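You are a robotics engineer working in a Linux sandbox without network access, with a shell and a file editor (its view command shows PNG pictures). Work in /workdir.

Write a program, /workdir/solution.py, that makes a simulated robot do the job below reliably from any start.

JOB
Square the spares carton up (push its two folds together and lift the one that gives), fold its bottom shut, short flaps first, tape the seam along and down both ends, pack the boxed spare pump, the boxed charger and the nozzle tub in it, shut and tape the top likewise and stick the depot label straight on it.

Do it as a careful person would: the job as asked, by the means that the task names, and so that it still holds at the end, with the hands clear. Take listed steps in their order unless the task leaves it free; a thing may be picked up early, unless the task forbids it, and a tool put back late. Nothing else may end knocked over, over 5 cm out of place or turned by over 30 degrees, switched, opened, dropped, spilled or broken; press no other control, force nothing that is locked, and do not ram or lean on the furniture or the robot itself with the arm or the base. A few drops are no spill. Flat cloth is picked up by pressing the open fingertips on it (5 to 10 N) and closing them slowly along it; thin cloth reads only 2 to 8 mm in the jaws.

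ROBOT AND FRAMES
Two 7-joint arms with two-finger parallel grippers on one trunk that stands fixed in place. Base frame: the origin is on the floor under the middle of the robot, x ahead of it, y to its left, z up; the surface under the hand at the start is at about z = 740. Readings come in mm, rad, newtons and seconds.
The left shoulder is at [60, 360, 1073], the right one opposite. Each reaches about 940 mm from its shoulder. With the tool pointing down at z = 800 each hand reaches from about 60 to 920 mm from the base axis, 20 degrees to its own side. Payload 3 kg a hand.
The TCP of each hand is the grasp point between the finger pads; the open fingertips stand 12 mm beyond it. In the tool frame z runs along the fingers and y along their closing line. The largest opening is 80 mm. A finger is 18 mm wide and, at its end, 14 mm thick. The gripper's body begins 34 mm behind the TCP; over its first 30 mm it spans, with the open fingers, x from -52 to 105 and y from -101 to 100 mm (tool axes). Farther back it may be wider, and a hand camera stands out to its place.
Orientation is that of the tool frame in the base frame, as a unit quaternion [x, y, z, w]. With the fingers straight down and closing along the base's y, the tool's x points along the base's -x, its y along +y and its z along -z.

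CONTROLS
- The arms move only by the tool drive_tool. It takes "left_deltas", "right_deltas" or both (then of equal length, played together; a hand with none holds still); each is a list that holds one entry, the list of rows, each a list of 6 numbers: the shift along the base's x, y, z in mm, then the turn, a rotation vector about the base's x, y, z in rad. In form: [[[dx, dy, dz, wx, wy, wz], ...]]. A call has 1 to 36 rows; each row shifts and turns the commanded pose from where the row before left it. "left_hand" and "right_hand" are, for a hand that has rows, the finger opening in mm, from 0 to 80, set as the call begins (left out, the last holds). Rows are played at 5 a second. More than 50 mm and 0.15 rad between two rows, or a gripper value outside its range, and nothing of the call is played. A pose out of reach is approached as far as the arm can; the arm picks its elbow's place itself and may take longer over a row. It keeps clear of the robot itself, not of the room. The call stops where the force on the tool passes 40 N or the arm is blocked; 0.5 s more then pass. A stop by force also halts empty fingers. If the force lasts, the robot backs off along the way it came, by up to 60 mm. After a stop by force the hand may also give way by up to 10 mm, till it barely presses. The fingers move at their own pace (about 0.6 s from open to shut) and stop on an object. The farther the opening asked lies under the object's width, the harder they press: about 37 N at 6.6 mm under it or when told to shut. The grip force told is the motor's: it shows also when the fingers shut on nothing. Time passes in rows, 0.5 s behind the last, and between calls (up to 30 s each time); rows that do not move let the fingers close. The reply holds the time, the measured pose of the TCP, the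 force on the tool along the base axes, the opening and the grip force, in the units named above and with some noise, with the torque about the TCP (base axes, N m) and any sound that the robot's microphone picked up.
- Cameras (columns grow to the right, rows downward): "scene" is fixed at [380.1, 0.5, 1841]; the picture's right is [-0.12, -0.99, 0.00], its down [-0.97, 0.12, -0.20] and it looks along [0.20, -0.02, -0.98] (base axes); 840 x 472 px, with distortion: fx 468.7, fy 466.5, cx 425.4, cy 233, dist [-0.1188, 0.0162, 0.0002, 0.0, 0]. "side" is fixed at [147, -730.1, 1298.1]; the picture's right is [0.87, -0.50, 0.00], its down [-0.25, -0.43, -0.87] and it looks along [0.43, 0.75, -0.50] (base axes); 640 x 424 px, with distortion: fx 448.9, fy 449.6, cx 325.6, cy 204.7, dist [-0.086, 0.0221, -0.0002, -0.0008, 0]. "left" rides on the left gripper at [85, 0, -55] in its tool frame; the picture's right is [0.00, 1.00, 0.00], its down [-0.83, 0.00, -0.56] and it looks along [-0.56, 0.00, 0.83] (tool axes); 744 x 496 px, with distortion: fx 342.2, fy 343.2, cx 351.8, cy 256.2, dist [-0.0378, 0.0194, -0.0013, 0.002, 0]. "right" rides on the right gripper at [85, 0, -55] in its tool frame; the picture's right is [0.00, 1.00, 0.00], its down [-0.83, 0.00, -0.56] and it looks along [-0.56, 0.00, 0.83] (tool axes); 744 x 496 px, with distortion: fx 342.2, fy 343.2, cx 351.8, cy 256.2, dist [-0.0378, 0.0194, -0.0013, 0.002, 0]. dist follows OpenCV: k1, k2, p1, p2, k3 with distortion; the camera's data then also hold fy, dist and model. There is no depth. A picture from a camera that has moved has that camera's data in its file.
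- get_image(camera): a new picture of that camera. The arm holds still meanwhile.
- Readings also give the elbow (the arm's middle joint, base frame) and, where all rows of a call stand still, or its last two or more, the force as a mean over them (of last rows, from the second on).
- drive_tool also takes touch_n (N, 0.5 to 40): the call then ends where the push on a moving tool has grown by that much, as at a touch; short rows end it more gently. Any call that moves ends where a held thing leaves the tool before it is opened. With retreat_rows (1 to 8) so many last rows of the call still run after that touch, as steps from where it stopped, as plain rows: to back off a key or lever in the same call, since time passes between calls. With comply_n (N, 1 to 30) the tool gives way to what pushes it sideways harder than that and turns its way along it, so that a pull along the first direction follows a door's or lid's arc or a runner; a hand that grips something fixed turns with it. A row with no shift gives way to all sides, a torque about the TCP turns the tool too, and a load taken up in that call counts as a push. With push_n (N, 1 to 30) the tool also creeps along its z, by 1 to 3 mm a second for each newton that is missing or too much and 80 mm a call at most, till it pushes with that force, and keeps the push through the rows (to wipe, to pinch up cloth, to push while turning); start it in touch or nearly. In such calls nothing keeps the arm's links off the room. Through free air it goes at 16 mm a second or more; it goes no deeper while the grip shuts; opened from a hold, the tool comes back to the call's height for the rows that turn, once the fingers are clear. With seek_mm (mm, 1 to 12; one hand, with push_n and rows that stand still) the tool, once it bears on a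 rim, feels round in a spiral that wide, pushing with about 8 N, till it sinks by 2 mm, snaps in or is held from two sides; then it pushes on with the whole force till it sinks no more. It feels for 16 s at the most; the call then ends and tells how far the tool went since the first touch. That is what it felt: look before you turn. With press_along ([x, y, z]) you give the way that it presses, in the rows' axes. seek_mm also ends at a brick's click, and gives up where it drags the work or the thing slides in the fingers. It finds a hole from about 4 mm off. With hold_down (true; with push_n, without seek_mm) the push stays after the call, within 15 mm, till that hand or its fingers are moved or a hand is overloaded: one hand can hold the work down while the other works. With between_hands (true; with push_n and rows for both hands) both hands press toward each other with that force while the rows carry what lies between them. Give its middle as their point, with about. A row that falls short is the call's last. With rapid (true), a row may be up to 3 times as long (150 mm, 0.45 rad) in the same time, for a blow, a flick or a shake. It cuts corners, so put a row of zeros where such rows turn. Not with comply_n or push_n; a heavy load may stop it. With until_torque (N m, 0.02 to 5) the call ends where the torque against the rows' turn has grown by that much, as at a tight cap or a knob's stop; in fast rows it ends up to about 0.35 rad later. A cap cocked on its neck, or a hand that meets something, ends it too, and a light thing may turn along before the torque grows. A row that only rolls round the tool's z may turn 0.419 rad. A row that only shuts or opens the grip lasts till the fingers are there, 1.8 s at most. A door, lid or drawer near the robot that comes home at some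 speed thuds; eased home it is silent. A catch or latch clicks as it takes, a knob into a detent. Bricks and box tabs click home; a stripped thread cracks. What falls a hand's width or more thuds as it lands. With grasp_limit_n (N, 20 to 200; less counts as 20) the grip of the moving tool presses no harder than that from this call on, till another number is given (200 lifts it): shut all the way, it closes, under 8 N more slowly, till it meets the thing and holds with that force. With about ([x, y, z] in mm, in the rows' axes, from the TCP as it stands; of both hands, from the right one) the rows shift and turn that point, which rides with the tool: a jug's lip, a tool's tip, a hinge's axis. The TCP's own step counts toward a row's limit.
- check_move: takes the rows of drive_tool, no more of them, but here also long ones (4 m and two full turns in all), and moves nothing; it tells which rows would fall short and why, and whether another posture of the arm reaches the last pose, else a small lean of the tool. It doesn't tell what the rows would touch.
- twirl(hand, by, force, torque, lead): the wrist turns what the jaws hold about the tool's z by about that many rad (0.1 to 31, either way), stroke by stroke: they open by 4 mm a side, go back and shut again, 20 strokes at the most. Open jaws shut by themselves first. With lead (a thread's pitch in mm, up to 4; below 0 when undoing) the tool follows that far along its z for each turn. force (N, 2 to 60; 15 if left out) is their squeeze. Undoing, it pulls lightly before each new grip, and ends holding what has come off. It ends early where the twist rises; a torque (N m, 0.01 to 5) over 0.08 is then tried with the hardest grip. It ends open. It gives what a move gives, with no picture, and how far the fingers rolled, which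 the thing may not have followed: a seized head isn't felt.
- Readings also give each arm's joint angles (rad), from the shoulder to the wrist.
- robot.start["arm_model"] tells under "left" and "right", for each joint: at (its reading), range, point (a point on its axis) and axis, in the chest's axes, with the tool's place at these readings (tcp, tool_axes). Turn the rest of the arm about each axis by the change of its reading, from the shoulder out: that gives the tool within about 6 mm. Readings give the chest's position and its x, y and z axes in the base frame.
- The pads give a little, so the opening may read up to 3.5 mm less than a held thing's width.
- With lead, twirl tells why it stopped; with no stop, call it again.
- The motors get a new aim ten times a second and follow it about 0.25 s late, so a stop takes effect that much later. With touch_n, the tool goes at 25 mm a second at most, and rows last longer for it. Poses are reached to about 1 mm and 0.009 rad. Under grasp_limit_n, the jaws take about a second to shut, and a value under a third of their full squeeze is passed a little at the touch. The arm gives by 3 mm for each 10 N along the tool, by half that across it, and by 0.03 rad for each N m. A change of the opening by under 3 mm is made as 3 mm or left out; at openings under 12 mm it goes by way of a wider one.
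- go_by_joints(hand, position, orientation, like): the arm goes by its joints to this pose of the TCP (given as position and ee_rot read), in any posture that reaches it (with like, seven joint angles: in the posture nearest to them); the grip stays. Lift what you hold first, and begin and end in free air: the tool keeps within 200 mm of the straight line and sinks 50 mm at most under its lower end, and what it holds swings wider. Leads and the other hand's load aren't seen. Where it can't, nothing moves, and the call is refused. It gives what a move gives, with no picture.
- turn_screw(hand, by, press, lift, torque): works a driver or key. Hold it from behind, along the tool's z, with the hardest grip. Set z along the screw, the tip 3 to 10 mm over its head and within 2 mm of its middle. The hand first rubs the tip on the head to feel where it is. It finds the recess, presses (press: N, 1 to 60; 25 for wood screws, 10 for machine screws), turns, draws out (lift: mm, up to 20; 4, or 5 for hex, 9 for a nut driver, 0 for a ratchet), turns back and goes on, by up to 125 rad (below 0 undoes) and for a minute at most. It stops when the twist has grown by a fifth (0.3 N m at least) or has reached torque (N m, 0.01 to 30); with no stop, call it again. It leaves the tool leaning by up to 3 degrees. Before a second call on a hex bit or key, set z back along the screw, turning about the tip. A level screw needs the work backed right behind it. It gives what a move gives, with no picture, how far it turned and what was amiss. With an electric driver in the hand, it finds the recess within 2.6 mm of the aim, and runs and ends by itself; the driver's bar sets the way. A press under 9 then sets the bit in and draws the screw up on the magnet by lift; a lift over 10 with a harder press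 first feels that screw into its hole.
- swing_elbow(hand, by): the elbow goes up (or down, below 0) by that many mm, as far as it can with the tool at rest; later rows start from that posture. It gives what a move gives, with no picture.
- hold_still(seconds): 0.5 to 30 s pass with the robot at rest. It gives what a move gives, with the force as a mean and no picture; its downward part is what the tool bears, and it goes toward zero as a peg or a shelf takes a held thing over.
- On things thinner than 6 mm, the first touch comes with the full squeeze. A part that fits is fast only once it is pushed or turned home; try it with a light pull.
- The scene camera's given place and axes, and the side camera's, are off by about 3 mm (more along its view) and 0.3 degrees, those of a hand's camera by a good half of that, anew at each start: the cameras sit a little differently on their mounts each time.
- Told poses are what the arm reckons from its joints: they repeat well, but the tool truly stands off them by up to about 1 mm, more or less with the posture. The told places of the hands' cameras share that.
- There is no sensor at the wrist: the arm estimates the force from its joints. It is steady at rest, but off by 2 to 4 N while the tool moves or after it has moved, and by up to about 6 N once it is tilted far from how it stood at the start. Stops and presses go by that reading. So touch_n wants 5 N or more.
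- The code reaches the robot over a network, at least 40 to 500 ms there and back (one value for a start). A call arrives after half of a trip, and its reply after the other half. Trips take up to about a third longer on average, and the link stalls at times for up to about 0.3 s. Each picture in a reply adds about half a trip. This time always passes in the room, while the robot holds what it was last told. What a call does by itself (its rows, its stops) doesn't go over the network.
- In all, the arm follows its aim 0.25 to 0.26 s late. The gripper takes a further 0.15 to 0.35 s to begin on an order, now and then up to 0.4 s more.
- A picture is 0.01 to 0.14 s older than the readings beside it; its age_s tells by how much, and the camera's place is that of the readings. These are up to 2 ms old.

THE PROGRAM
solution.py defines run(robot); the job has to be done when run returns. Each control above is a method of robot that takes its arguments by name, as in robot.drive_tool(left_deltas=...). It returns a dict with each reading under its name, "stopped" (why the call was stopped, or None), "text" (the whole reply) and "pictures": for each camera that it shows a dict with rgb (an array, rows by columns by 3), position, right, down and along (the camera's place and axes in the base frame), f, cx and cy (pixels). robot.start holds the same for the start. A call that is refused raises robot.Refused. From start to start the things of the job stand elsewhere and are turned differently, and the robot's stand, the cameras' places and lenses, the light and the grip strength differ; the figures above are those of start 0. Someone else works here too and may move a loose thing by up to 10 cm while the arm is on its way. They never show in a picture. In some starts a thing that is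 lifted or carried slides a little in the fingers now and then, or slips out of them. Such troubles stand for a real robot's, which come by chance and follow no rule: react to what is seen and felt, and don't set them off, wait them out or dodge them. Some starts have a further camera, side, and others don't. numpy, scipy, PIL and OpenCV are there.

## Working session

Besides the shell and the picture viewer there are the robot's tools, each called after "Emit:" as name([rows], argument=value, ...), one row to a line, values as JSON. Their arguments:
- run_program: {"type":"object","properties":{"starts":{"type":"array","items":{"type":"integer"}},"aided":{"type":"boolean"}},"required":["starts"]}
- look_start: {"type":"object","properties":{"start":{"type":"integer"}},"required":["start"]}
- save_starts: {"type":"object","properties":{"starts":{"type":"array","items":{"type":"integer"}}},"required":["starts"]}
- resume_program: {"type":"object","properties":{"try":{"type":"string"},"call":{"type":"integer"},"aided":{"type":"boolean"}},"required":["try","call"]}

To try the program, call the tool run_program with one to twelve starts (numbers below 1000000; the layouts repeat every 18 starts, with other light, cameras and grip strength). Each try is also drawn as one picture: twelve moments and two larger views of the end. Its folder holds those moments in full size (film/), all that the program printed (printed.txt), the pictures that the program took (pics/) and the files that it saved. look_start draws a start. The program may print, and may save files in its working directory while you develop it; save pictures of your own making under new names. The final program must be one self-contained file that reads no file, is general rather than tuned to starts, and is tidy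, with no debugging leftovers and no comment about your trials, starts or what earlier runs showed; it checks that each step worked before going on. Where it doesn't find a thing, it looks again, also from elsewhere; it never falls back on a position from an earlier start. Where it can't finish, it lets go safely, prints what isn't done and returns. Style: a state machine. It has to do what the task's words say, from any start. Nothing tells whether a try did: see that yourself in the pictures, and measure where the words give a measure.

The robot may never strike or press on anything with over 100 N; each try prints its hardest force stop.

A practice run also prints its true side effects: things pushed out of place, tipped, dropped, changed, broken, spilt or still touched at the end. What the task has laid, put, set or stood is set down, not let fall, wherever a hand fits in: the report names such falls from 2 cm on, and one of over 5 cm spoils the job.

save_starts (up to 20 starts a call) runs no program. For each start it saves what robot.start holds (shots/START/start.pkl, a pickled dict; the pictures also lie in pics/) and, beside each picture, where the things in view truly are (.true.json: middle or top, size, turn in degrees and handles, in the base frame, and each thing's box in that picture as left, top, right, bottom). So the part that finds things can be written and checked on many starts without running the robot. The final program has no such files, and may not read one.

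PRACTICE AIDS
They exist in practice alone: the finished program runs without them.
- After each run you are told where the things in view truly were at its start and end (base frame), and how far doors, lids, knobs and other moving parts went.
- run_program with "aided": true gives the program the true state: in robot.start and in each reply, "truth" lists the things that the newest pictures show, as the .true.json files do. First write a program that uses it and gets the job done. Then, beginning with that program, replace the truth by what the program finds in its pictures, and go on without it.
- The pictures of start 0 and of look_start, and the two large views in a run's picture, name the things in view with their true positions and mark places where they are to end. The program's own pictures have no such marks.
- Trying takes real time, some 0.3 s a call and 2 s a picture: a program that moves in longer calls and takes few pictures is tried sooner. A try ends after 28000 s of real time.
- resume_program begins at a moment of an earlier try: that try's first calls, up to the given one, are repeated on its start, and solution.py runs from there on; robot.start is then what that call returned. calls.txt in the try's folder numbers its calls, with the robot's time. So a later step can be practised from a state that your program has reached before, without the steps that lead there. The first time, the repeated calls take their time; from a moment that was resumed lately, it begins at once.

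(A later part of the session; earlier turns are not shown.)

```bash
cd /workdir && cp solution.py solution_089.py && cat ends.py | head -40 && ./ends.py 089; ./tails.py 089
```

```text
#!/usr/bin/env python3
import sys, glob, cv2, numpy as np
runs = sorted(glob.glob('runs/%s*' % sys.argv[1]), key=lambda r:int(r.split('start')[1]))
tiles=[]
for r in runs:
    row=[]
    for h in ('left','right'):
        f=sorted(glob.glob(r+'/pics/*_%s.png'%h))[-1]
        im=cv2.imread(f)[95:385,225:485].copy()
        cv2.putText(im,r.split('start')[1]+h[0],(3,16),0,0.55,(0,255,255),2)
        row.append(im)
    tiles.append(np.hstack(row))
while len(tiles)%3: tiles.append(tiles[0]*0)
cv2.imwrite('tmp/m.png',np.vstack([np.hstack(tiles[i:i+3]) for i in range(0,len(tiles),3)]))
089_start135 bottom L/R, top(+bottom) L/R [65, 52, 109, 109]
089_start136 bottom L/R, top(+bottom) L/R [67, 56, 109, 110]
089_start137 bottom L/R, top(+bottom) L/R [66, 51, 110, 102]
089_start138 bottom L/R, top(+bottom) L/R [10, 50, 110, 107]
089_start139 bottom L/R, top(+bottom) L/R [67, 57, 110, 110]
089_start140 bottom L/R, top(+bottom) L/R [56, 61, 110, 108]
089_start141 bottom L/R, top(+bottom) L/R [67, 55, 109, 109]
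089_start142 bottom L/R, top(+bottom) L/R [63, 57, 110, 107]
089_start143 bottom L/R, top(+bottom) L/R [53, 65, 106, 110]
089_start144 bottom L/R, top(+bottom) L/R [65, 60, 110, 110]
089_start145 bottom L/R, top(+bottom) L/R [67, 54, 109, 110]
089_start146 bottom L/R, top(+bottom) L/R [58, 56, 109, 104]
```

View /workdir/tmp/m.png

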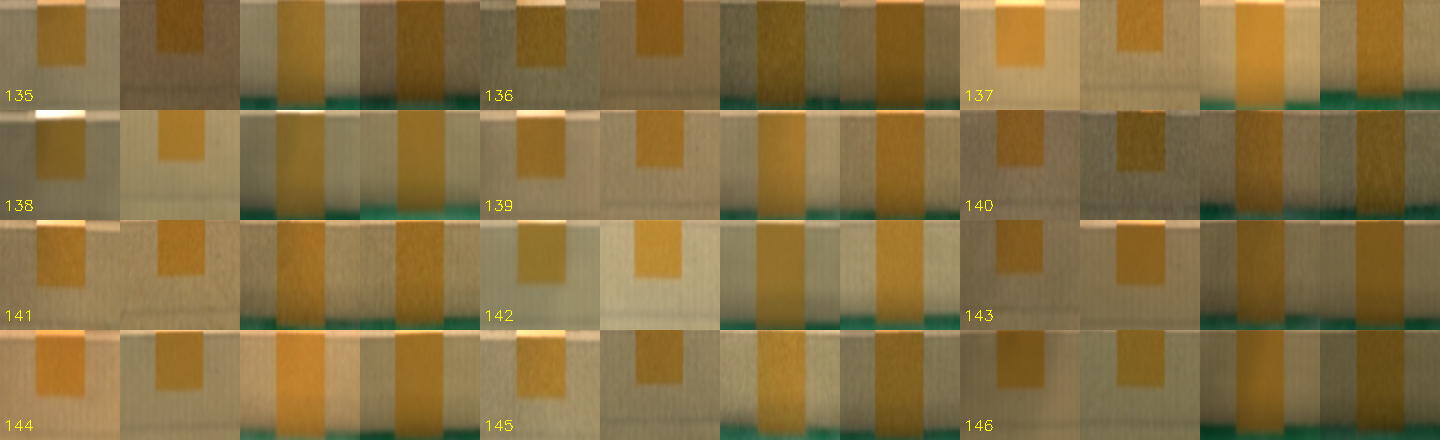

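```bash
cd /workdir && ./ends.py 089 && cp tmp/m.png tmp/ends089.png && ./bottoms.py 089 && cp tmp/m.png tmp/bottoms089.png; for s in 135 140 143 146; do echo == $s; cat runs/089_start$s/printed.txt; done; ls runs/089_start135
```

```text
== 135
Trouble in SQUARE_UP: stopped in row 5 (left hand): the force on the tool passed its limit at 40 N (the readings are from after the stop); the commanded pose is now the measured one
Trouble in SQUARE_UP: stopped in row 5 (left hand): the force on the tool passed its limit at 40 N (the readings are from after the stop); the commanded pose is now the measured one
Trouble in PACK: the pump slipped out of the left hand
== 140
Trouble in TAPE: the gun has slid in the fingers
Trouble in CHECK_TAPE: no strip runs along the seam and down both ends yet
Trouble in PACK: the pump slipped out of the left hand
== 143
Trouble in RETURN_GUN: the gun slipped out of the right hand
Trouble in TAPE: the gun has slid in the fingers
Trouble in RETURN_GUN: the gun has not come to lie in its place
Trouble in CHECK_TAPE: no strip runs along the seam and down both ends yet
== 146
Trouble in PACK: stopped in row 10 (left hand): the force on the tool changed by as much as was asked; the commanded pose now lies on the row's line, as far along as the tool got
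calls.txt
film
film.png
pics
printed.txt
solution.py
```

View /workdir/tmp/ends089.png

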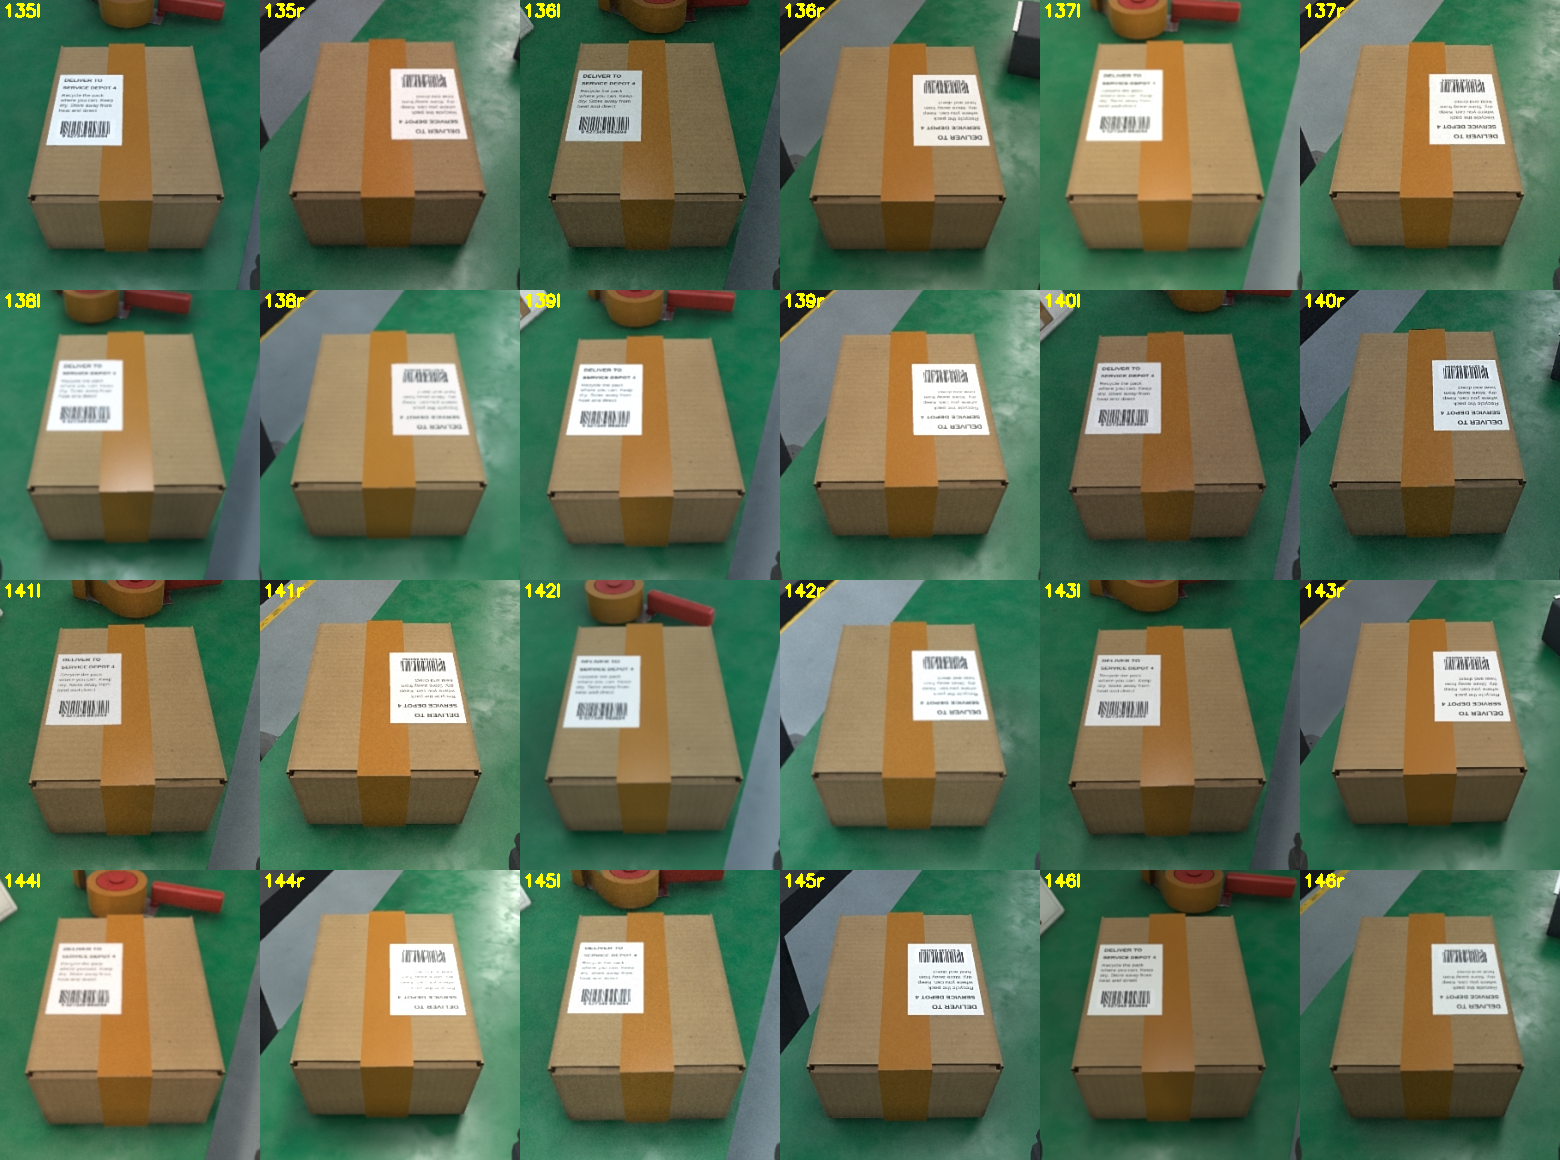

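View /workdir/tmp/bottoms089.png

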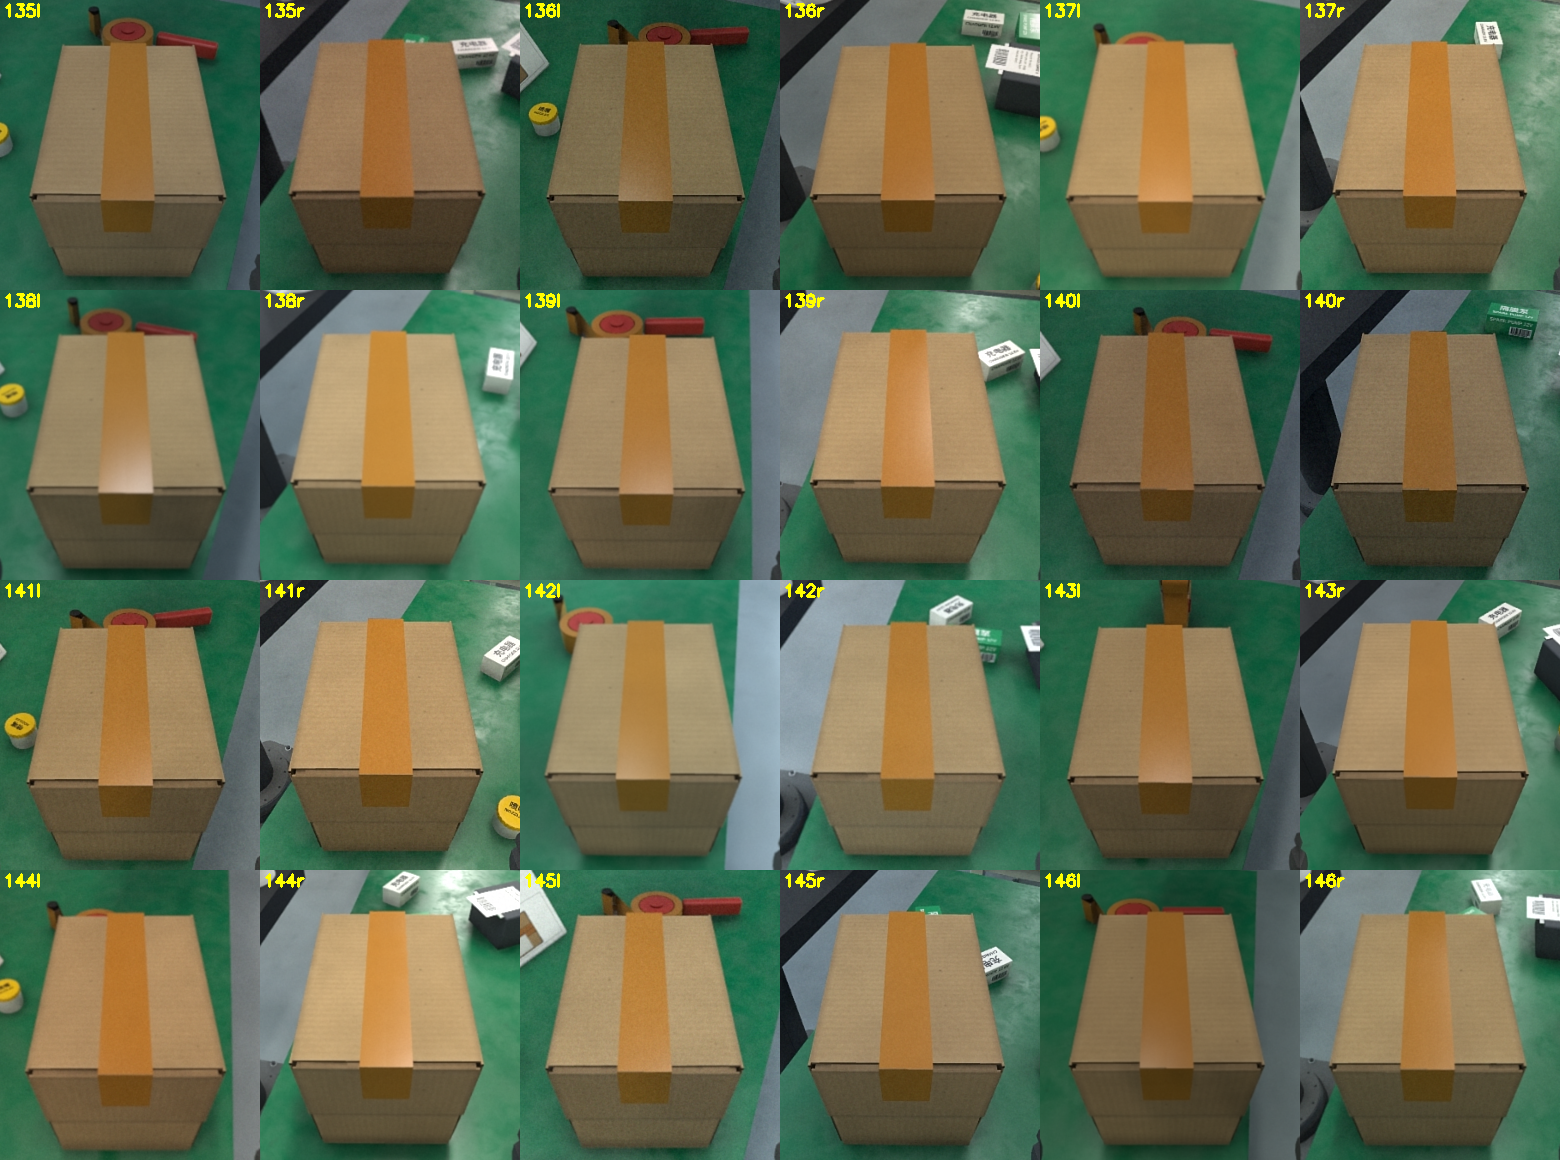

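```bash
cd /workdir; cat ctx.sh; for s in 135 140 146; do echo == $s; grep -n -i -E "stop|limit" runs/089_start$s/calls.txt | cut -c1-220 | head -30; done; head -70 runs/089_start135/calls.txt | cut -c1-170
```

```text
#!/bin/bash
# ctx.sh RUN PATTERN BEFORE HAND(L|R|B) [things regex]: compact context of a trouble
python3 - "$@" <<'P'
import sys,re,glob
run,pat,nb,h=sys.argv[1:5]; th=sys.argv[5] if sys.argv[5:] else 'NONE'
L=open(glob.glob('/workdir/runs/'+run+'*')[0]+'/log.txt').read().splitlines()
i=next(k for k,l in enumerate(L) if re.search(pat,l)); nb=int(nb)
for l in (L[max(0,i-nb):i+1] if nb>0 else L[i:i-nb]):
    if l[0]!='#': print(l[:170]); continue
    a,c,q,t=l.split('|'); qs=[x.replace(' ','') for x in re.findall(r'\[.*?\]',q)]
    if h=='L': a=re.sub(r'R\(.*? w[\d.]+','',a); qs=qs[:1]
    if h=='R': a=re.sub(r'L\(.*? w[\d.]+','',a,count=1); qs=qs[1:]
    print(re.sub(' +',' ',' '.join([a]+qs*('q' in th)+[c]*('C' in th)+re.findall(r'(?:%s)\(.*? t\d+'%th,t))))
P
== 135
== 140
== 146
1 2.8 s go_by_joints
2 5.5 s go_by_joints
3 5.7 s get_image
4 6.1 s get_image
5 17.6 s drive_tool
6 17.7 s get_image
7 17.9 s get_image
8 22.2 s drive_tool
9 23.8 s drive_tool
10 27.7 s drive_tool
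11 29.1 s drive_tool
12 30.5 s drive_tool
13 30.6 s get_image
14 30.8 s get_image
15 33.7 s drive_tool
16 35.0 s drive_tool
17 37.1 s go_by_joints
18 39.7 s go_by_joints
19 41.5 s drive_tool
20 41.7 s get_image
21 44.6 s drive_tool
22 46.7 s drive_tool
23 47.8 s hold_still
24 49.8 s drive_tool
25 51.0 s drive_tool
26 52.1 s hold_still
27 54.0 s drive_tool
28 54.1 s get_image
29 55.8 s drive_tool
30 60.1 s go_by_joints
31 64.9 s drive_tool
32 65.0 s get_image
33 65.2 s get_image
34 67.0 s drive_tool
35 70.4 s drive_tool
36 74.6 s drive_tool
37 77.4 s drive_tool
38 78.3 s drive_tool
39 80.1 s drive_tool
40 80.2 s get_image
41 80.4 s get_image
42 85.4 s drive_tool
43 87.3 s drive_tool
44 88.5 s drive_tool
45 89.6 s hold_still
46 90.5 s drive_tool
47 91.6 s hold_still
48 92.4 s drive_tool
49 94.6 s drive_tool
50 96.5 s drive_tool
51 99.0 s go_by_joints
52 100.8 s go_by_joints
53 102.4 s go_by_joints
54 103.2 s go_by_joints
55 104.6 s drive_tool
56 109.5 s drive_tool
57 109.6 s get_image
58 109.8 s get_image
59 110.8 s drive_tool
60 110.9 s get_image
61 111.1 s get_image
62 116.1 s drive_tool
63 118.0 s drive_tool
64 119.3 s drive_tool
65 120.4 s hold_still
66 121.2 s drive_tool
67 122.5 s hold_still
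68 123.4 s drive_tool
69 125.6 s drive_tool
70 127.4 s drive_tool
```

```bash
cd /workdir && grep -n "def " src/p5_job.py && sed -n '/def square_up/,/def stand/p' src/p5_job.py | head -150
```

```text
39:def first(findings):
43:def sag(a):
51:    def __init__(self, robot):
64:    def finish(self):
69:    def after_trouble(self, state, trouble):
76:    def look(self):
79:    def overviews(self):
86:    def search(self, name):
94:    def approach(self, name, plan, hover):
114:    def check_room(self, hand, pose):
118:    def sight_lying(self):
130:    def watch_pose(self, hand):
133:    def sight_standing(self):
151:    def check_unmoved(self, hand):
156:    def raise_hand(self, hand, over_rim=160):
161:    def raise_hands(self):
165:    def park(self, hand):
168:    def park_free(self):
178:    def holds(self, name):
181:    def clear_hands(self):
198:    def recover(self):
216:    def give_up(self):
228:    def survey(self):
244:    def arrange(self):
246:        def press(spot, height):
263:    def fetch_tub(self):
272:            def over(pose):
275:            def hover(grasp):
301:    def square_up(self):
318:    def push_folds(self):
322:        def raised(shear):
336:    def lift_fold(self):
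354:    def stand_up(self):
380:    def check_squeeze(self):
385:    def place(self):
406:    def fold(self):
410:        def at_end(hand, out, height, b=0):
413:        def on_short(angle):
417:        def across_short(a, b, height):
421:        def long_edge(angle):
424:        def on_near(angle, lift=0):
428:        def on_far(angle, lift=0):
459:    def take_gun(self):
462:        def hover(grasp):
476:    def roller(self, a, height, slant):
479:    def check_gun(self):
483:    def tape(self):
512:    def crossing(self):
518:    def uncross(self):
522:    def begin_strip(self, tail):
535:    def end_strip(self, tail):
539:        def roll(*path, **options):
555:    def press_roller(self, pose_at, a, way):
568:    def return_gun(self):
588:    def check_tape(self):
597:    def restore_gun(self):
602:        def goal_for(spot):
606:        def hover(grasp):
625:    def topple_gun(self, axes):
633:    def shift_gun(self, pose, goal):
644:    def flip_gun(self):
663:    def handling_gun(self):
674:    def turn_over(self):
698:    def hover(self, grasp, height):
705:    def inside(self, a, height, lean=0):
708:    def pack(self):
736:    def push_free(self, name, grasp, blocks):
748:    def set_down(self, hand, name):
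756:    def stow(self, hand, name):
774:    def packed(self, name):
781:    def repack(self):
785:        def hover():
811:    def take_label(self):
815:        def hover(_):
833:    def dabbing(self, a, height):
836:    def stick_label(self):
840:        def laying(a, height, dip):
859:    def press_label(self):
874:def run(robot):
    def square_up(self):
        arranged = self.carton
        self.sight_lying()
        if self.carton.distance(arranged) > 25:
            raise Trouble("the carton has moved")
        if self.shear < 8:
            self.push_folds()
            self.sight_lying()
            if self.shear < 6:
                raise Trouble("no fold gave")
        if self.shear < 48:
            self.lift_fold()
            self.sight_lying()
        if self.shear < 48:
            raise Trouble("the carton fell flat again")
        return State.STAND_UP

    def push_folds(self):
        """Push the two folds together and raise the one that gives, until it stays ajar."""
        arms, spot = self.arms, self.carton

        def raised(shear):
            return (backstop_pose(spot, shear),
                    top_pose("right", spot, 116 + 170 * cos(shear) + 3 * sin(shear),
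                             170 * sin(shear) - 3, lean=-12, corner=-9))

        arms.move_both([fold_poses(spot, 9, 120), fold_poses(spot, 9, 20)],
                       left_hand=40, right_hand=40)
        arms.move_both([fold_poses(spot, 9, 2), fold_poses(spot, -12, 2),
                        fold_poses(spot, -12, 2, lift=10)], step=4)
        arms.move_both([raised(shear) for shear in (15, 25, 35, 45, 55, 62)], step=10)
        arms.move_both([raised(shear) for shear in (55, 45, 35, 25, 12)], step=15)
        arms.move(right=shifted(raised(12)[1], spot.u * 15))
        self.shear = 12.0

    def lift_fold(self):
        """Swing the open fold up past square, so that the carton springs back less."""
        arms, spot, start = self.arms, self.carton, self.shear
        arms.move(backstop_pose(spot, start, 9, 60), straddle_pose(spot, start, 15, 70),
                  left_hand=40, right_hand=80)
        arms.move(backstop_pose(spot, start, 9), straddle_pose(spot, start, 15, 6), step=15)
        arms.move_both([(backstop_pose(spot, shear), straddle_pose(
            spot, shear, *(vec(-5, 6) * np.interp(shear, (60, 80), (1, 0)))))
            for shear in np.linspace(start, 90, 10)], step=9)
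        arms.move(right=straddle_pose(spot, 90, 0, -7), step=4)
        arms.move(left=[top_pose("left", spot, a, height)
                        for a, height in ((-185, 60), (-220, 120), (-350, 280))])
        arms.move(right=[straddle_pose(spot, shear, 0, -6) for shear in range(95, 126, 5)], step=10)
        arms.move(right=[straddle_pose(spot, shear, 0, -4 if shear > 75 else 5)
                         for shear in range(120, 54, -5)], step=15)
        arms.move(right=[straddle_pose(spot, 55, 40, 30), straddle_pose(spot, 55, 50, 110)], step=15)
        self.shear = 58.0

    def stand_up(self):
```

```bash
cd /workdir; cat build.py; cat src/tail.py; sed -n 70,110p runs/089_start135/calls.txt | tr '\n' ';'; ls runs/089_start135/pics | grep png | head -40 | tr '\n' ' '; sed -n 1,75p src/p5_job.py; sed -n 150,300p src/p5_job.py
```

```text
#!/usr/bin/env python3
"""build.py [final] [from=RUN:INDEX] [until=state] [goto=STATE] [x=file]"""
import sys,glob,pickle,base64
A=dict(a.split('=') if '=' in a else (a,1) for a in sys.argv[1:])
src=''.join(open(f).read() for f in sorted(glob.glob('/workdir/src/p[1-9]_*.py')))
if 'final' not in A:
    C=dict(trace='find_thing fit_lying fit_standing plan_flat plan_standing plan_far_grasp plan_tub_spot mount_error find_table_edge fit_held_gun tape_cover find_inside plan_gun_shift plan_push label_hangs gun_slide find_stuck_label'.split(),until=A.get('until'),goto=A.get('goto'))
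    if 'from' in A:
        r,i=A['from'].split(':'); d=glob.glob('/workdir/runs/'+r+'*')[0]; s=pickle.load(open(d+'/states.pkl','rb'))[int(i)]
        C.update(call=s['n'],state=base64.b64encode(pickle.dumps(s)).decode()); print('resume',d.split('/')[-1],'call',s['n'],s['name'])
    src+='\n\nCFG = %r\n'%C+open('/workdir/src/tail.py').read()
    if 'x' in A: src+=open(A['x']).read()
open('/workdir/solution.py','w').write(src); compile(src,'solution.py','exec')


# ================= development tail (not part of the final program)
import sys, pickle, base64, time, traceback, builtins
np.set_printoptions(precision=1, suppress=True, linewidth=220)
_log = open("log.txt", "w")
def _p(*a): builtins.print(*a, file=_log, flush=True)
_D = dict(n=CFG.get("call", 0), T={}, fresh=set(), states=[])
def _I(v): return "(" + ",".join("%d" % round(float(a)) for a in v) + ")"
def _upd(r):
    _D["fresh"] = set()
    for t in r.get("truth", []): _D["T"][t["name"]] = t; _D["fresh"].add(t["name"])
def _truth():
    T, F = _D["T"], _D["fresh"]; o = []
    if "spares carton" in F: t = T["spares carton"]; o.append("C%s y%d t%d" % (_I(t["centre"]), t["yaw"], t["tilt"]))
    o += ["".join(w[0] for w in n.split()[2:]) + "=%d" % t["now"] for n, t in sorted(T.items())
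          if "now" in t and n in F and ("left wall" in n or ("flap" in n and abs(t["now"]) > 3))]
    return " ".join(o)
def _where():
    f = sys._getframe(2)
    while f and not isinstance(f.f_locals.get("self"), Job) and f.f_code.co_name != "experiment": f = f.f_back
    return "%s:%d" % (f.f_code.co_name, f.f_lineno - f.f_code.co_firstlineno) if f else "?"
class _Robot:
    def __init__(s, r): s.r = r; s.Refused = r.Refused; s.start = r.start; _upd(r.start)
    def __getattr__(s, name):
        def f(**kw):
            r = getattr(s.r, name)(**kw); _upd(r)
            _D["n"] += 1
            if name == "get_image": _D["pic"] = r["pictures"][kw["camera"]]
            if name in ("get_image", "check_move"): return r
            o = ["#%d %.0fs %s" % (_D["n"], r["time"], _where())]
            for h in HANDS:
                o.append("%s%s f%s w%.1f" % (h[0].upper(), _I(r[h + "_position"]), _I(r[h + "_contact_force"]), r[h + "_gripper_width"]))
            if "red tape gun" in _D["fresh"] and 15 < r["right_gripper_width"] < 36:
                o.append("g" + _I((vec(*_D["T"]["red tape gun"]["centre"]) - r["right_position"]) @ Rotation.from_quat(r["right_ee_rot"]).as_matrix() @ GUN_GRIP[1].T + GUN_GRIP[0]))
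            o += [l for l in r["text"].splitlines() if "heard" in l]
            _p(*o, "|", _truth(), "| q", *[np.round(r[h + "_joint angles"], 2).tolist() for h in HANDS], "|", *[
                "%s%s y%d t%d" % (n.split()[-1], _I(t["centre"]), t["yaw"], t.get("tilt", 0)) for n, t in _D["T"].items() if n in _D["fresh"] and n.split()[-1] in ("gun", "pump", "charger", "tub", "label")])
            if r["stopped"]: _p("!STOP", r["stopped"][:150])
            return r
        return f
_look = Arms.look
def _look2(self, hand):
    v = _look(self, hand); p = dict(_D["pic"]); p["position"] = v.place
    p["rgb"] = cv2.imencode(".jpg", np.ascontiguousarray(p["rgb"], np.uint8), [cv2.IMWRITE_JPEG_QUALITY, 93])[1]; p["clear"] = cv2.imencode(".png", v.clear)[1]
    p["cast"] = self.flaws[hand][1]; p["pose"] = self.pose(hand); p["width"] = self.width(hand)
    with open("views%d.pkl" % (_D["n"] // 100), "ab") as f: pickle.dump((_D["n"], hand, _where(), p), f)
    return v
Arms.look = _look2
def _show(v):
    if isinstance(v, Spot): return "S(%.1f,%.1f,%.1f%s)" % (v.x, v.y, v.yaw, " roll %d" % v.roll if v.roll else "")
    if isinstance(v, Grasp): return "G(%s %s gap %d yaw %d)" % (v.hand, _I(v.pose[0]), v.gap, v.yaw)
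    if isinstance(v, (tuple, list)): return " ".join(_show(a) for a in v[-4:])
    if isinstance(v, float): return "%.2f" % v
    return str(v).replace("\n", "")
def _trace(name):
    g = globals()[name]
    def f(*a, **k):
        t = time.process_time(); r = g(*a, **k)
        key = a[0] if isinstance(a[0], str) else "carton" if name.startswith("fi") and "gun" not in name else ""
        tr = [(_I(v["centre"]), v["yaw"], v.get("tilt")) for n, v in _D["T"].items() if n.split()[-1] == key]
        _p("  >%d" % _D["n"], name, key, _show(r), *tr, "%.1fs" % (time.process_time() - t)); return r
    globals()[name] = f
for _n in CFG["trace"]:
    if _n in globals(): _trace(_n)
def _enc(v):
    if isinstance(v, Spot): return ("__S", v.x, v.y, v.yaw, v.roll)
    if isinstance(v, State): return ("__E", v.name)
    if isinstance(v, Counter): return Counter({_enc(k): a for k, a in v.items()})
    if isinstance(v, dict): return {k: _enc(a) for k, a in v.items()}
    if isinstance(v, (list, tuple)): return type(v)(_enc(a) for a in v)
    return v
def _dec(v):
    if isinstance(v, tuple) and v and isinstance(v[0], str) and v[0] == "__S": return Spot(*v[1:])
    if isinstance(v, tuple) and v and isinstance(v[0], str) and v[0] == "__E": return State[v[1]]
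    if isinstance(v, Counter): return Counter({_dec(k): a for k, a in v.items()})
    if isinstance(v, dict): return {k: _dec(a) for k, a in v.items()}
    if isinstance(v, (list, tuple)): return type(v)(_dec(a) for a in v)
    return v
class _End(BaseException): pass
def _state(name):
    g = getattr(Job, name)
    def f(self):
        if CFG.get("state"):
            s = pickle.loads(base64.b64decode(CFG.pop("state")))
            self.__dict__.update(_dec(s["job"])); self.arms.aim = s["aim"]; self.arms.flaws = {h: m if isinstance(m, list) else [m, 0] for h, m in s["mount"].items()}
            if "experiment" in globals(): experiment(self); raise _End
            return State[CFG.get("goto") or s["name"].upper()]
        _D["states"].append(dict(name=name, n=_D["n"], job=pickle.loads(pickle.dumps(_enc({k: v for k, v in self.__dict__.items() if k != "arms"}))), aim=dict(self.arms.aim), mount=dict(self.arms.flaws)))
        pickle.dump(_D["states"], open("states.pkl", "wb"))
        _p("==", len(_D["states"]) - 1, name, "call", _D["n"], "grip", self.arms.reply.get("right_grip_force"))
        if name == CFG.get("until") and len(_D["states"]) > 1: raise _End
        try: return g(self)
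        except Trouble as e: _p("!TROUBLE", name, str(e)[:150]); raise
    setattr(Job, name, f)
for _s in State:
    if hasattr(Job, _s.name.lower()): _state(_s.name.lower())
_run = run
def run(robot):
    try: _run(_Robot(robot))
    except _End: pass
    except Trouble as e: _p("!END", e)
    except Exception: _p("!CRASH", traceback.format_exc())
def chk(arms, hand, path):
    rows = []; a = arms.aim[hand]
    for b in path:
        rows.append(np.r_[b[0] - a[0], Rotation.from_matrix(b[1] @ a[1].T).as_rotvec()].tolist()); a = b
    return arms.robot.check_move(**{hand + "_deltas": [rows]})["text"][:260].replace("\n", " ")
70 127.4 s drive_tool;71 129.0 s drive_tool;72 130.9 s go_by_joints;73 132.6 s go_by_joints;74 133.5 s go_by_joints;75 134.3 s go_by_joints;76 135.5 s drive_tool;77 140.3 s drive_tool;78 140.4 s get_image;79 140.7 s get_image;80 141.7 s drive_tool;81 141.8 s get_image;82 142.0 s get_image;83 147.0 s drive_tool;84 148.7 s drive_tool;85 155.3 s drive_tool;86 156.3 s drive_tool;87 159.1 s drive_tool;88 162.5 s drive_tool;89 166.3 s drive_tool;90 168.9 s drive_tool;91 173.8 s drive_tool;92 173.9 s get_image;93 174.1 s get_image;94 180.7 s go_by_joints;95 183.4 s go_by_joints;96 185.3 s drive_tool;97 189.6 s drive_tool;98 190.8 s drive_tool;99 192.4 s drive_tool;100 198.1 s drive_tool;101 199.7 s drive_tool;102 201.3 s drive_tool;103 203.1 s drive_tool;104 205.3 s drive_tool;105 207.2 s go_by_joints;106 209.6 s go_by_joints;107 210.8 s drive_tool;108 210.9 s get_image;109 211.2 s get_image;110 216.2 s drive_tool;000_left.png 000_right.png 000_scene.png 000_side.png 004_left.png 005_right.png 008_left.png 009_right.png 017_left.png 018_right.png 026_right.png 036_right.png 041_left.png 042_right.png 052_left.png 053_right.png 074_left.png 075_right.png 077_left.png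 078_right.png 099_left.png 100_right.png 102_left.png 103_right.png 116_left.png 117_right.png 135_left.png 136_right.png 156_left.png 157_right.png 160_right.png 170_right.png 171_left.png 176_right.png 222_right.png 226_left.png 227_right.png 244_left.png 245_right.png 249_left.png # ---------------------------------------------------------------- the job

class State(Enum):
    SURVEY = auto()
    ARRANGE = auto()
    FETCH_TUB = auto()
    SQUARE_UP = auto()
    STAND_UP = auto()
    PLACE = auto()
    FOLD = auto()
    TAKE_GUN = auto()
    TAPE = auto()
    RETURN_GUN = auto()
    RESTORE_GUN = auto()
    CHECK_TAPE = auto()
    TURN_OVER = auto()
    PACK = auto()
    REPACK = auto()
    TAKE_LABEL = auto()
    STICK_LABEL = auto()
    PRESS_LABEL = auto()
    RECOVER = auto()
    GIVE_UP = auto()
    DONE = auto()


STEPS = (("square the carton up", State.SQUARE_UP), ("fold the bottom", State.FOLD),
         ("tape the bottom", State.TAKE_GUN), ("turn the carton over", State.TURN_OVER),
         *((f"pack the {name}", State.PACK) for name in ITEMS),
         ("fold the top", State.FOLD), ("tape the top", State.TAKE_GUN),
         ("stick the label on", State.TAKE_LABEL))
ATTEMPTS = 5
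OPEN_FLAPS, TENTED_FLAPS, SHUT_FLAPS = (0, 0, 0), (87, 48, 48), (90, 90, 90)
STOWAGE = {"pump": (1, 10, 24), "charger": (-1, 8, 22), "tub": (0, 0, 0)}  # end, lean, offset
LABEL_OFFSET = 43
VIEWPOINTS = ((585, -120, 510), (620, -30, 430), (510, -200, 480), (640, -90, 370))


def first(findings):
    return next(filter(None, findings), None)


def sag(a):
    """Pressed on an end wall, the gun turns in the fingers and its roller sinks by this much."""
    return max(128 - abs(a), 0)


class Job:
    """Each state is the method of its name: it acts, checks, and returns the next state."""

    def __init__(self, robot):
        self.arms = Arms(robot)
        self.things = {}
        self.edge = None
        self.carton = None
        self.shear = 2.0
        self.rim = None
        self.flaps = OPEN_FLAPS
        self.gun_home = None
        self.taken = None
        self.to_do = list(STEPS)
        self.setbacks = Counter()

    def finish(self):
        """Tick off the step at hand."""
        del self.to_do[0]
        self.setbacks.clear()

    def after_trouble(self, state, trouble):
        print(f"Trouble in {state.name}: {trouble}")
        self.setbacks[state] += 1
        return State.RECOVER if self.setbacks[state] < ATTEMPTS else State.GIVE_UP

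    # ---- looking


    def check_unmoved(self, hand):
        found = fit_standing([self.arms.look(hand)], self.carton, self.rim, self.flaps)
        if found is None or norm(self.carton.to_own(found[0].at()) / (24, 12, 1)) > 1:
            raise Trouble("the carton has moved")

    def raise_hand(self, hand, over_rim=160):
        place, axes = self.arms.aim[hand]
        rise = max(TABLE + (self.rim or 100) + over_rim - place[2], 0)
        self.arms.move_one(hand, (place + UP * rise, axes))

    def raise_hands(self):
        for hand in HANDS:
            self.raise_hand(hand)

    def park(self, hand):
        self.arms.travel(hand, survey_pose(440, -450 * SIDE[hand]), POSTURE_DOWN)

    def park_free(self):
        """Park the empty hands; one that finds no way goes after the other."""
        for hand in self.arms.free():
            with suppress(Stopped):
                self.park(hand)
        for hand in self.arms.free():
            self.park(hand)

    # ---- after a trouble

    def holds(self, name):
        return name in self.arms.held.values()

    def clear_hands(self):
        """Let go of all but the gun and the label, and take the hands off the carton and up."""
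        arms, spot = self.arms, self.carton or Spot(600, -100, -90)
        for hand in HANDS:
            with suppress(Trouble):
                if arms.width(hand) > 15 and arms.held.get(hand) != "gun":
                    arms.grip(hand, min(arms.width(hand) + 20, 80))
        with suppress(Trouble):
            arms.move(*[shifted(pose, spot.u * 30 * np.sign(spot.to_own(pose[0])[0])
                                * (pose[1][2, 2] > -0.6)) for pose in map(arms.pose, HANDS)], step=8)
        for hand in HANDS:
            with suppress(Trouble):
                if arms.held.get(hand) != "gun":
                    self.raise_hand(hand)
                    if norm(arms.pose("left")[0] - arms.pose("right")[0]) < 400:
                        arms.move_one(hand, shifted(arms.aim[hand], LEFTWARD * -120 * SIDE[hand]))

    def recover(self):
        """Get clear, see where the carton and a lost thing are, and take the job up again."""
        self.clear_hands()
        if self.holds("gun"):
            return State.RETURN_GUN
        self.park_free()
        self.arms.open_free()
        if self.rim is None:
            return State.ARRANGE if "board" in self.things else State.SURVEY
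        if self.taken == "gun":
            self.search("gun")
        self.sight_standing()
        if self.holds("label"):
            return State.STICK_LABEL
        if self.taken == "label":
            return State.PRESS_LABEL
        return State.REPACK if self.taken in ITEMS else State.PLACE

    def give_up(self):
        self.clear_hands()
        if self.holds("gun"):
            with suppress(Trouble):
                self.return_gun()
        with suppress(Trouble):
            self.park_free()
        print("Not done: " + ", ".join(words for words, _ in self.to_do))
        return State.DONE

    # ---- making room

    def survey(self):
        wanted = {"label": Spot(720, 130), "pump": Spot(600, 170), "charger": Spot(600, 200),
                  "gun": Spot(650, -520), "tub": Spot(750, -180)}
        for views in self.overviews():
            self.edge = self.edge or find_table_edge(views)
            if self.carton is None:
                self.carton, self.shear = find_lying(views, Spot(620, -150)) or (None, 2.0)
            for name in wanted.keys() - self.things.keys():
                spot = find_thing(name, views, wanted[name], 300)
                if spot:
                    self.things[name] = spot
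            if self.edge and self.carton and len(self.things) == len(wanted):
                self.things["board"] = Spot(max(self.edge + 465, self.things["tub"].x + 45), -200)
                return State.ARRANGE
        raise Trouble("not all things of the job are in sight")

    def arrange(self):
        """Slide the flat carton square to the robot, to where both folds are free."""
        def press(spot, height):
            return top_pose("left", spot, -20, height), top_pose("right", spot, 255, height + 1)

        self.sight_lying()
        if self.shear > 8:
            return State.SQUARE_UP
        path = plan_flat(self.things, self.edge, self.carton)
        self.arms.move_both([press(self.carton, 120), press(self.carton, 25)])
        self.arms.move(*press(self.carton, 4), step=5)
        self.arms.move_both([press(spot, 4) for spot in path], step=10, swing=0.03)
        self.carton = path[-1]
        self.arms.move(*press(self.carton, 120))
        self.sight_lying()
        if self.carton.distance(path[-1]) > 15 or abs(self.carton.yaw - path[-1].yaw) > 5:
            raise Trouble("the flat carton did not follow the fingers")
        return State.FETCH_TUB

    def fetch_tub(self):
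        """Draw the tub nearer if it stands too far off to be lifted into the carton."""
        arms = self.arms
        early = self.rim is None
        carton = plan_standing(self.things, self.edge, LOW_RIM) if early else self.carton
        others = blocks_of(self.things, ["tub"])
        later = others + [standing_block(carton, LOW_RIM + FLAP)]
        now = others + [flat_block(self.carton)] if early else later
        if plan_grasp("tub", self.things["tub"], later).gap < 15:
            def over(pose):
                return shifted(pose, UP * 50 - pose[1][:, 2] * 70)

            def hover(grasp):
                self.park(HANDS[grasp.hand == "left"])
                high = shifted(grasp.pose, unit(SHOULDER[grasp.hand] - grasp.pose[0]) * 200 + UP * 170)
                arms.travel(grasp.hand, high, POSTURE_FLIPPED)
                arms.move_one(grasp.hand, over(grasp.pose), 72)

            self.raise_hands()
            grasp = self.approach("tub", lambda spot: plan_far_grasp(spot, now), hover)
            hand, tub = grasp.hand, self.things["tub"]
            goal = plan_tub_spot(tub, later, now)
            if goal is None:
                raise Trouble("there is no room to stand the tub")
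            arms.move_one(hand, grasp.pose, step=12)
            arms.take(hand, "tub", limit=20)
            end = shifted(grasp.pose, goal.at() - tub.at())
            arms.move_one(hand, [shifted(grasp.pose, UP * 3), shifted(end, UP * 3), end], step=12)
            self.things["tub"] = goal
            arms.grip(hand, 72)
            arms.move_one(hand, over(end), step=20)
            self.things["tub"] = find_thing("tub", [arms.look(hand)], goal, 200) or goal
            arms.move_one(hand, shifted(over(end), UP * 130 - AHEAD * 80))
            self.park(hand)
        return State.SQUARE_UP if early else State.PACK

    # ---- squaring up
```

```bash
cd /workdir && grep -n -A22 -E "^def (fold_poses|backstop_pose|top_pose)" src/p4_plan.py | head -90; cat src/p3_arms.py
```

```text
18:def top_pose(hand, spot, a, height, lean=0, b=0, corner=0):
19-    """Fingertips down at a point, the camera outward; a lean over 0 tips the hand outward."""
20-    out = SIDE[hand] * spot.u
21-    return pose_with(spot.at(a, b, height), frame(-UP * cos(lean) - out * sin(lean), out),
22-                     (corner, 0, 12))
23-
24-
25:def fold_poses(spot, gap, height, lift=0):
26-    """The hands at the two folds of the flat carton."""
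27-    return (top_pose("left", spot, -121 - gap, height, corner=-9),
28-            top_pose("right", spot, 292 + gap, height + 1 + lift, lean=-12, corner=-9))
29-
30-
31:def backstop_pose(spot, shear, gap=0, height=2):
32-    """The left hand behind the left fold, giving room to the wall that rises there."""
33-    wall = -120 + (52 * cos(shear) - 3.5) / sin(shear)
34-    return top_pose("left", spot, min(-129, wall - 52) - gap, height)
35-
36-
37-def straddle_pose(spot, shear, out=0, up=0):
38-    """The right hand with its open fingers on both walls of the rising fold."""
39-    axes = frame(-UP * cos(15) - spot.u * sin(15), -spot.v)
40-    return pose_with(spot.at(117 + 170 * cos(shear) + out, 0, 170 * sin(shear) - 13.7 + up),
41-                     axes, (0, -40, 12))
42-
43-
44-def end_pose(hand, spot, out, height, b=0, lean=17):
45-    """Fingers pointing at the carton from this hand's end, the lower edge of their tips given."""
46-    s = SIDE[hand]
47-    return pose_with(spot.at(s * out, b, height),
48-                     frame(-s * spot.u * cos(lean) - UP * sin(lean), UP), (-9, 0, 12))
49-
50-
51-def clamp_poses(spot, height, roll, half, lean):
52-    """Both hands' fingertips half a span from a point, rolled about the line between them."""
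53-    side, edge = UP * cos(roll) + spot.v * sin(roll), 9 * np.sign(lean)
# ---------------------------------------------------------------- moving

class Trouble(Exception):
    """A step did not go as it should."""


class Stopped(Trouble):
    """A move was refused, stopped or fell short."""


class Dropped(Trouble):
    """A thing slipped out of the fingers."""


class Arms:
    """Drives the hands to absolute poses and keeps the latest readings."""

    def __init__(self, robot):
        self.robot = robot
        self.reply = robot.start
        self.heard = ""
        self.flaws = {}
        self.held = {}
        self.trail = []
        self.aim = {}
        self.settle(*HANDS)

    def pose(self, hand):
        return (vec(*self.reply[hand + "_position"]),
                Rotation.from_quat(self.reply[hand + "_ee_rot"]).as_matrix())

    def force(self, hand):
        return vec(*self.reply[hand + "_contact_force"])

    def width(self, hand):
        return self.reply[hand + "_gripper_width"]

    def free(self):
        return [hand for hand in HANDS if hand not in self.held]

    def distance(self, hand, pose):
        """How far a hand is from a pose; a radian counts as 100 mm."""
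        return norm(way_between(self.pose(hand), pose) * (1, 1, 1, 100, 100, 100))

    def settle(self, *hands):
        """Take the measured poses for the commanded ones."""
        self.aim.update({hand: self.pose(hand) for hand in hands})

    def call(self, control, **arguments):
        try:
            self.reply = getattr(self.robot, control)(**arguments)
        except self.robot.Refused as refusal:
            raise Stopped(f"{control} was refused: {refusal}") from refusal
        self.heard += "".join(line for line in self.reply["text"].splitlines() if "heard" in line)
        stop = self.reply["stopped"]
        if stop:
            self.settle(*HANDS)
        for hand, name in list(self.held.items()):
            if self.width(hand) < GRIP_WIDTHS[name] / 2 - 1 or "left the tool" in str(stop):
                del self.held[hand]
                raise Dropped(f"the {name} slipped out of the {hand} hand")
        if stop:
            raise Stopped(stop)

    def move(self, left=None, right=None, step=35, swing=0.08, **options):
        """Take the hands together to a pose, or through lists of poses."""
        paths = {hand: path if isinstance(path, list) else [path]
                 for hand, path in zip(HANDS, (left, right)) if path is not None}
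        self.play(paths, step, swing, **options)
        for hand, path in paths.items():
            for _ in range(2):
                if self.lags(hand) and self.distance(hand, path[-1]) < 60:
                    self.settle(hand)
                    self.play({hand: path[-1:] * 4}, 4, 0.03)
            if self.lags(hand):
                self.settle(hand)
                raise Stopped(f"the {hand} hand fell short by {self.distance(hand, path[-1]):.0f} mm")

    def lags(self, hand):
        miss = way_between(self.pose(hand), self.aim[hand])
        return norm(miss[:3]) > 7 + 0.6 * norm(self.force(hand)) or norm(miss[3:]) > 0.17

    def play(self, paths, step, swing, **options):
        rows = {hand: [] for hand in paths}
        for index in range(max(map(len, paths.values()))):
            legs = {hand: way_between(self.aim[hand], path[min(index, len(path) - 1)])
                    for hand, path in paths.items()}
            count = 1 + int(max(max(norm(leg[:3]) / step, norm(leg[3:]) / swing)
                                for leg in legs.values()))
            for _ in range(count):
                for hand, leg in legs.items():
                    row, (place, axes) = leg / count, self.aim[hand]
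                    rows[hand].append(row.tolist())
                    self.aim[hand] = place + row[:3], Rotation.from_rotvec(row[3:]).as_matrix() @ axes
                self.trail.append(dict(self.aim))
        for begin in range(0, max(map(len, rows.values())), 36):
            self.call("drive_tool", **options,
                      **{hand + "_deltas": [rows[hand][begin:begin + 36]] for hand in paths})

    @contextmanager
    def carrying(self):
        """After a trouble in this block, what is still held goes back the way it came."""
        self.trail = [dict(self.aim)]
        try:
            yield
        except Dropped:
            raise
        except Trouble:
            reached = np.argmin([sum(self.distance(hand, aims[hand]) for hand in HANDS)
                                 for aims in self.trail])
            self.move_both([(aims["left"], aims["right"]) for aims in self.trail[reached::-1]],
                           step=45, swing=0.12)
            raise

    def move_both(self, pairs, **options):
        self.move(*map(list, zip(*pairs)), **options)

    def move_one(self, hand, path, opening=None, **options):
        if opening is not None:
            options[hand + "_hand"] = float(opening)
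        self.move(**{hand: path}, **options)

    def grip(self, hand, opening, limit=200):
        """Set the fingers and give the opening that they come to."""
        self.held.pop(hand, None)
        self.move_one(hand, self.aim[hand], opening, grasp_limit_n=limit)
        self.pause()
        return self.width(hand)

    def open_free(self):
        self.move(**{hand: self.aim[hand] for hand in self.free()},
                  **{hand + "_hand": 80 for hand in self.free()})

    def take(self, hand, name, limit=200):
        """Shut the fingers on a thing."""
        if abs(self.grip(hand, 0, limit) / GRIP_WIDTHS[name] - 1) > 0.25:
            raise Trouble(f"the fingers missed the {name}")
        self.held[hand] = name

    def pause(self):
        self.call("hold_still", seconds=0.5)

    def travel(self, hand, pose, posture):
        """Go by the joints, through free air, to a pose in the posture nearest to this one."""
        self.call("go_by_joints", hand=hand, position=pose[0].tolist(), like=list(posture),
                  orientation=Rotation.from_matrix(pose[1]).as_quat().tolist())
        self.aim[hand] = pose

    def look(self, hand):
        """A view from a hand's camera, with its fingers, its load and the other arm blanked out."""
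        picture = self.robot.get_image(camera=hand)["pictures"][hand]
        place, axes = self.pose(hand)
        if hand not in self.flaws:
            self.flaws[hand] = [measure(View(picture), (place, axes), self.width(hand))
                                for measure in (mount_error, colour_cast)]
        shift, cast = self.flaws[hand]
        view = View(picture, axes @ shift, cast)
        for s in (-1, 1):
            tip, knee, root = (cuboid((-x, x), s * (self.width(hand) / 2 + vec(*ys)), (z,))
                               for x, ys, z in ((11, (-1, 16), 13), (11, (-1, 24), -12),
                                                (16, (8, 50), -40)))
            view.hide([place + np.vstack(part) @ axes.T for part in ((tip, knee), (knee, root))])
        if self.held.get(hand) in ITEMS:
            length, width, height = BOXES[self.held[hand]]
            load = cuboid(vec(-1, 1) * (length / 2 + 16), vec(-1, 1) * width / 2, (-14, height))
            view.hide([place + load @ axes.T])
        other = HANDS[hand == "left"]
        if self.held.get(other) == "gun":
            view.hide([in_hand(self.pose(other), np.vstack([GUN_ROLL, GUN_PLATE]))])
        cube = cuboid(*[(-1, 1)] * 3)
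        view.hide([ball[:3] + ball[3] * cube
                   for ball in arm_balls(other, self.pose(other), self.width(other))])
        return view
```

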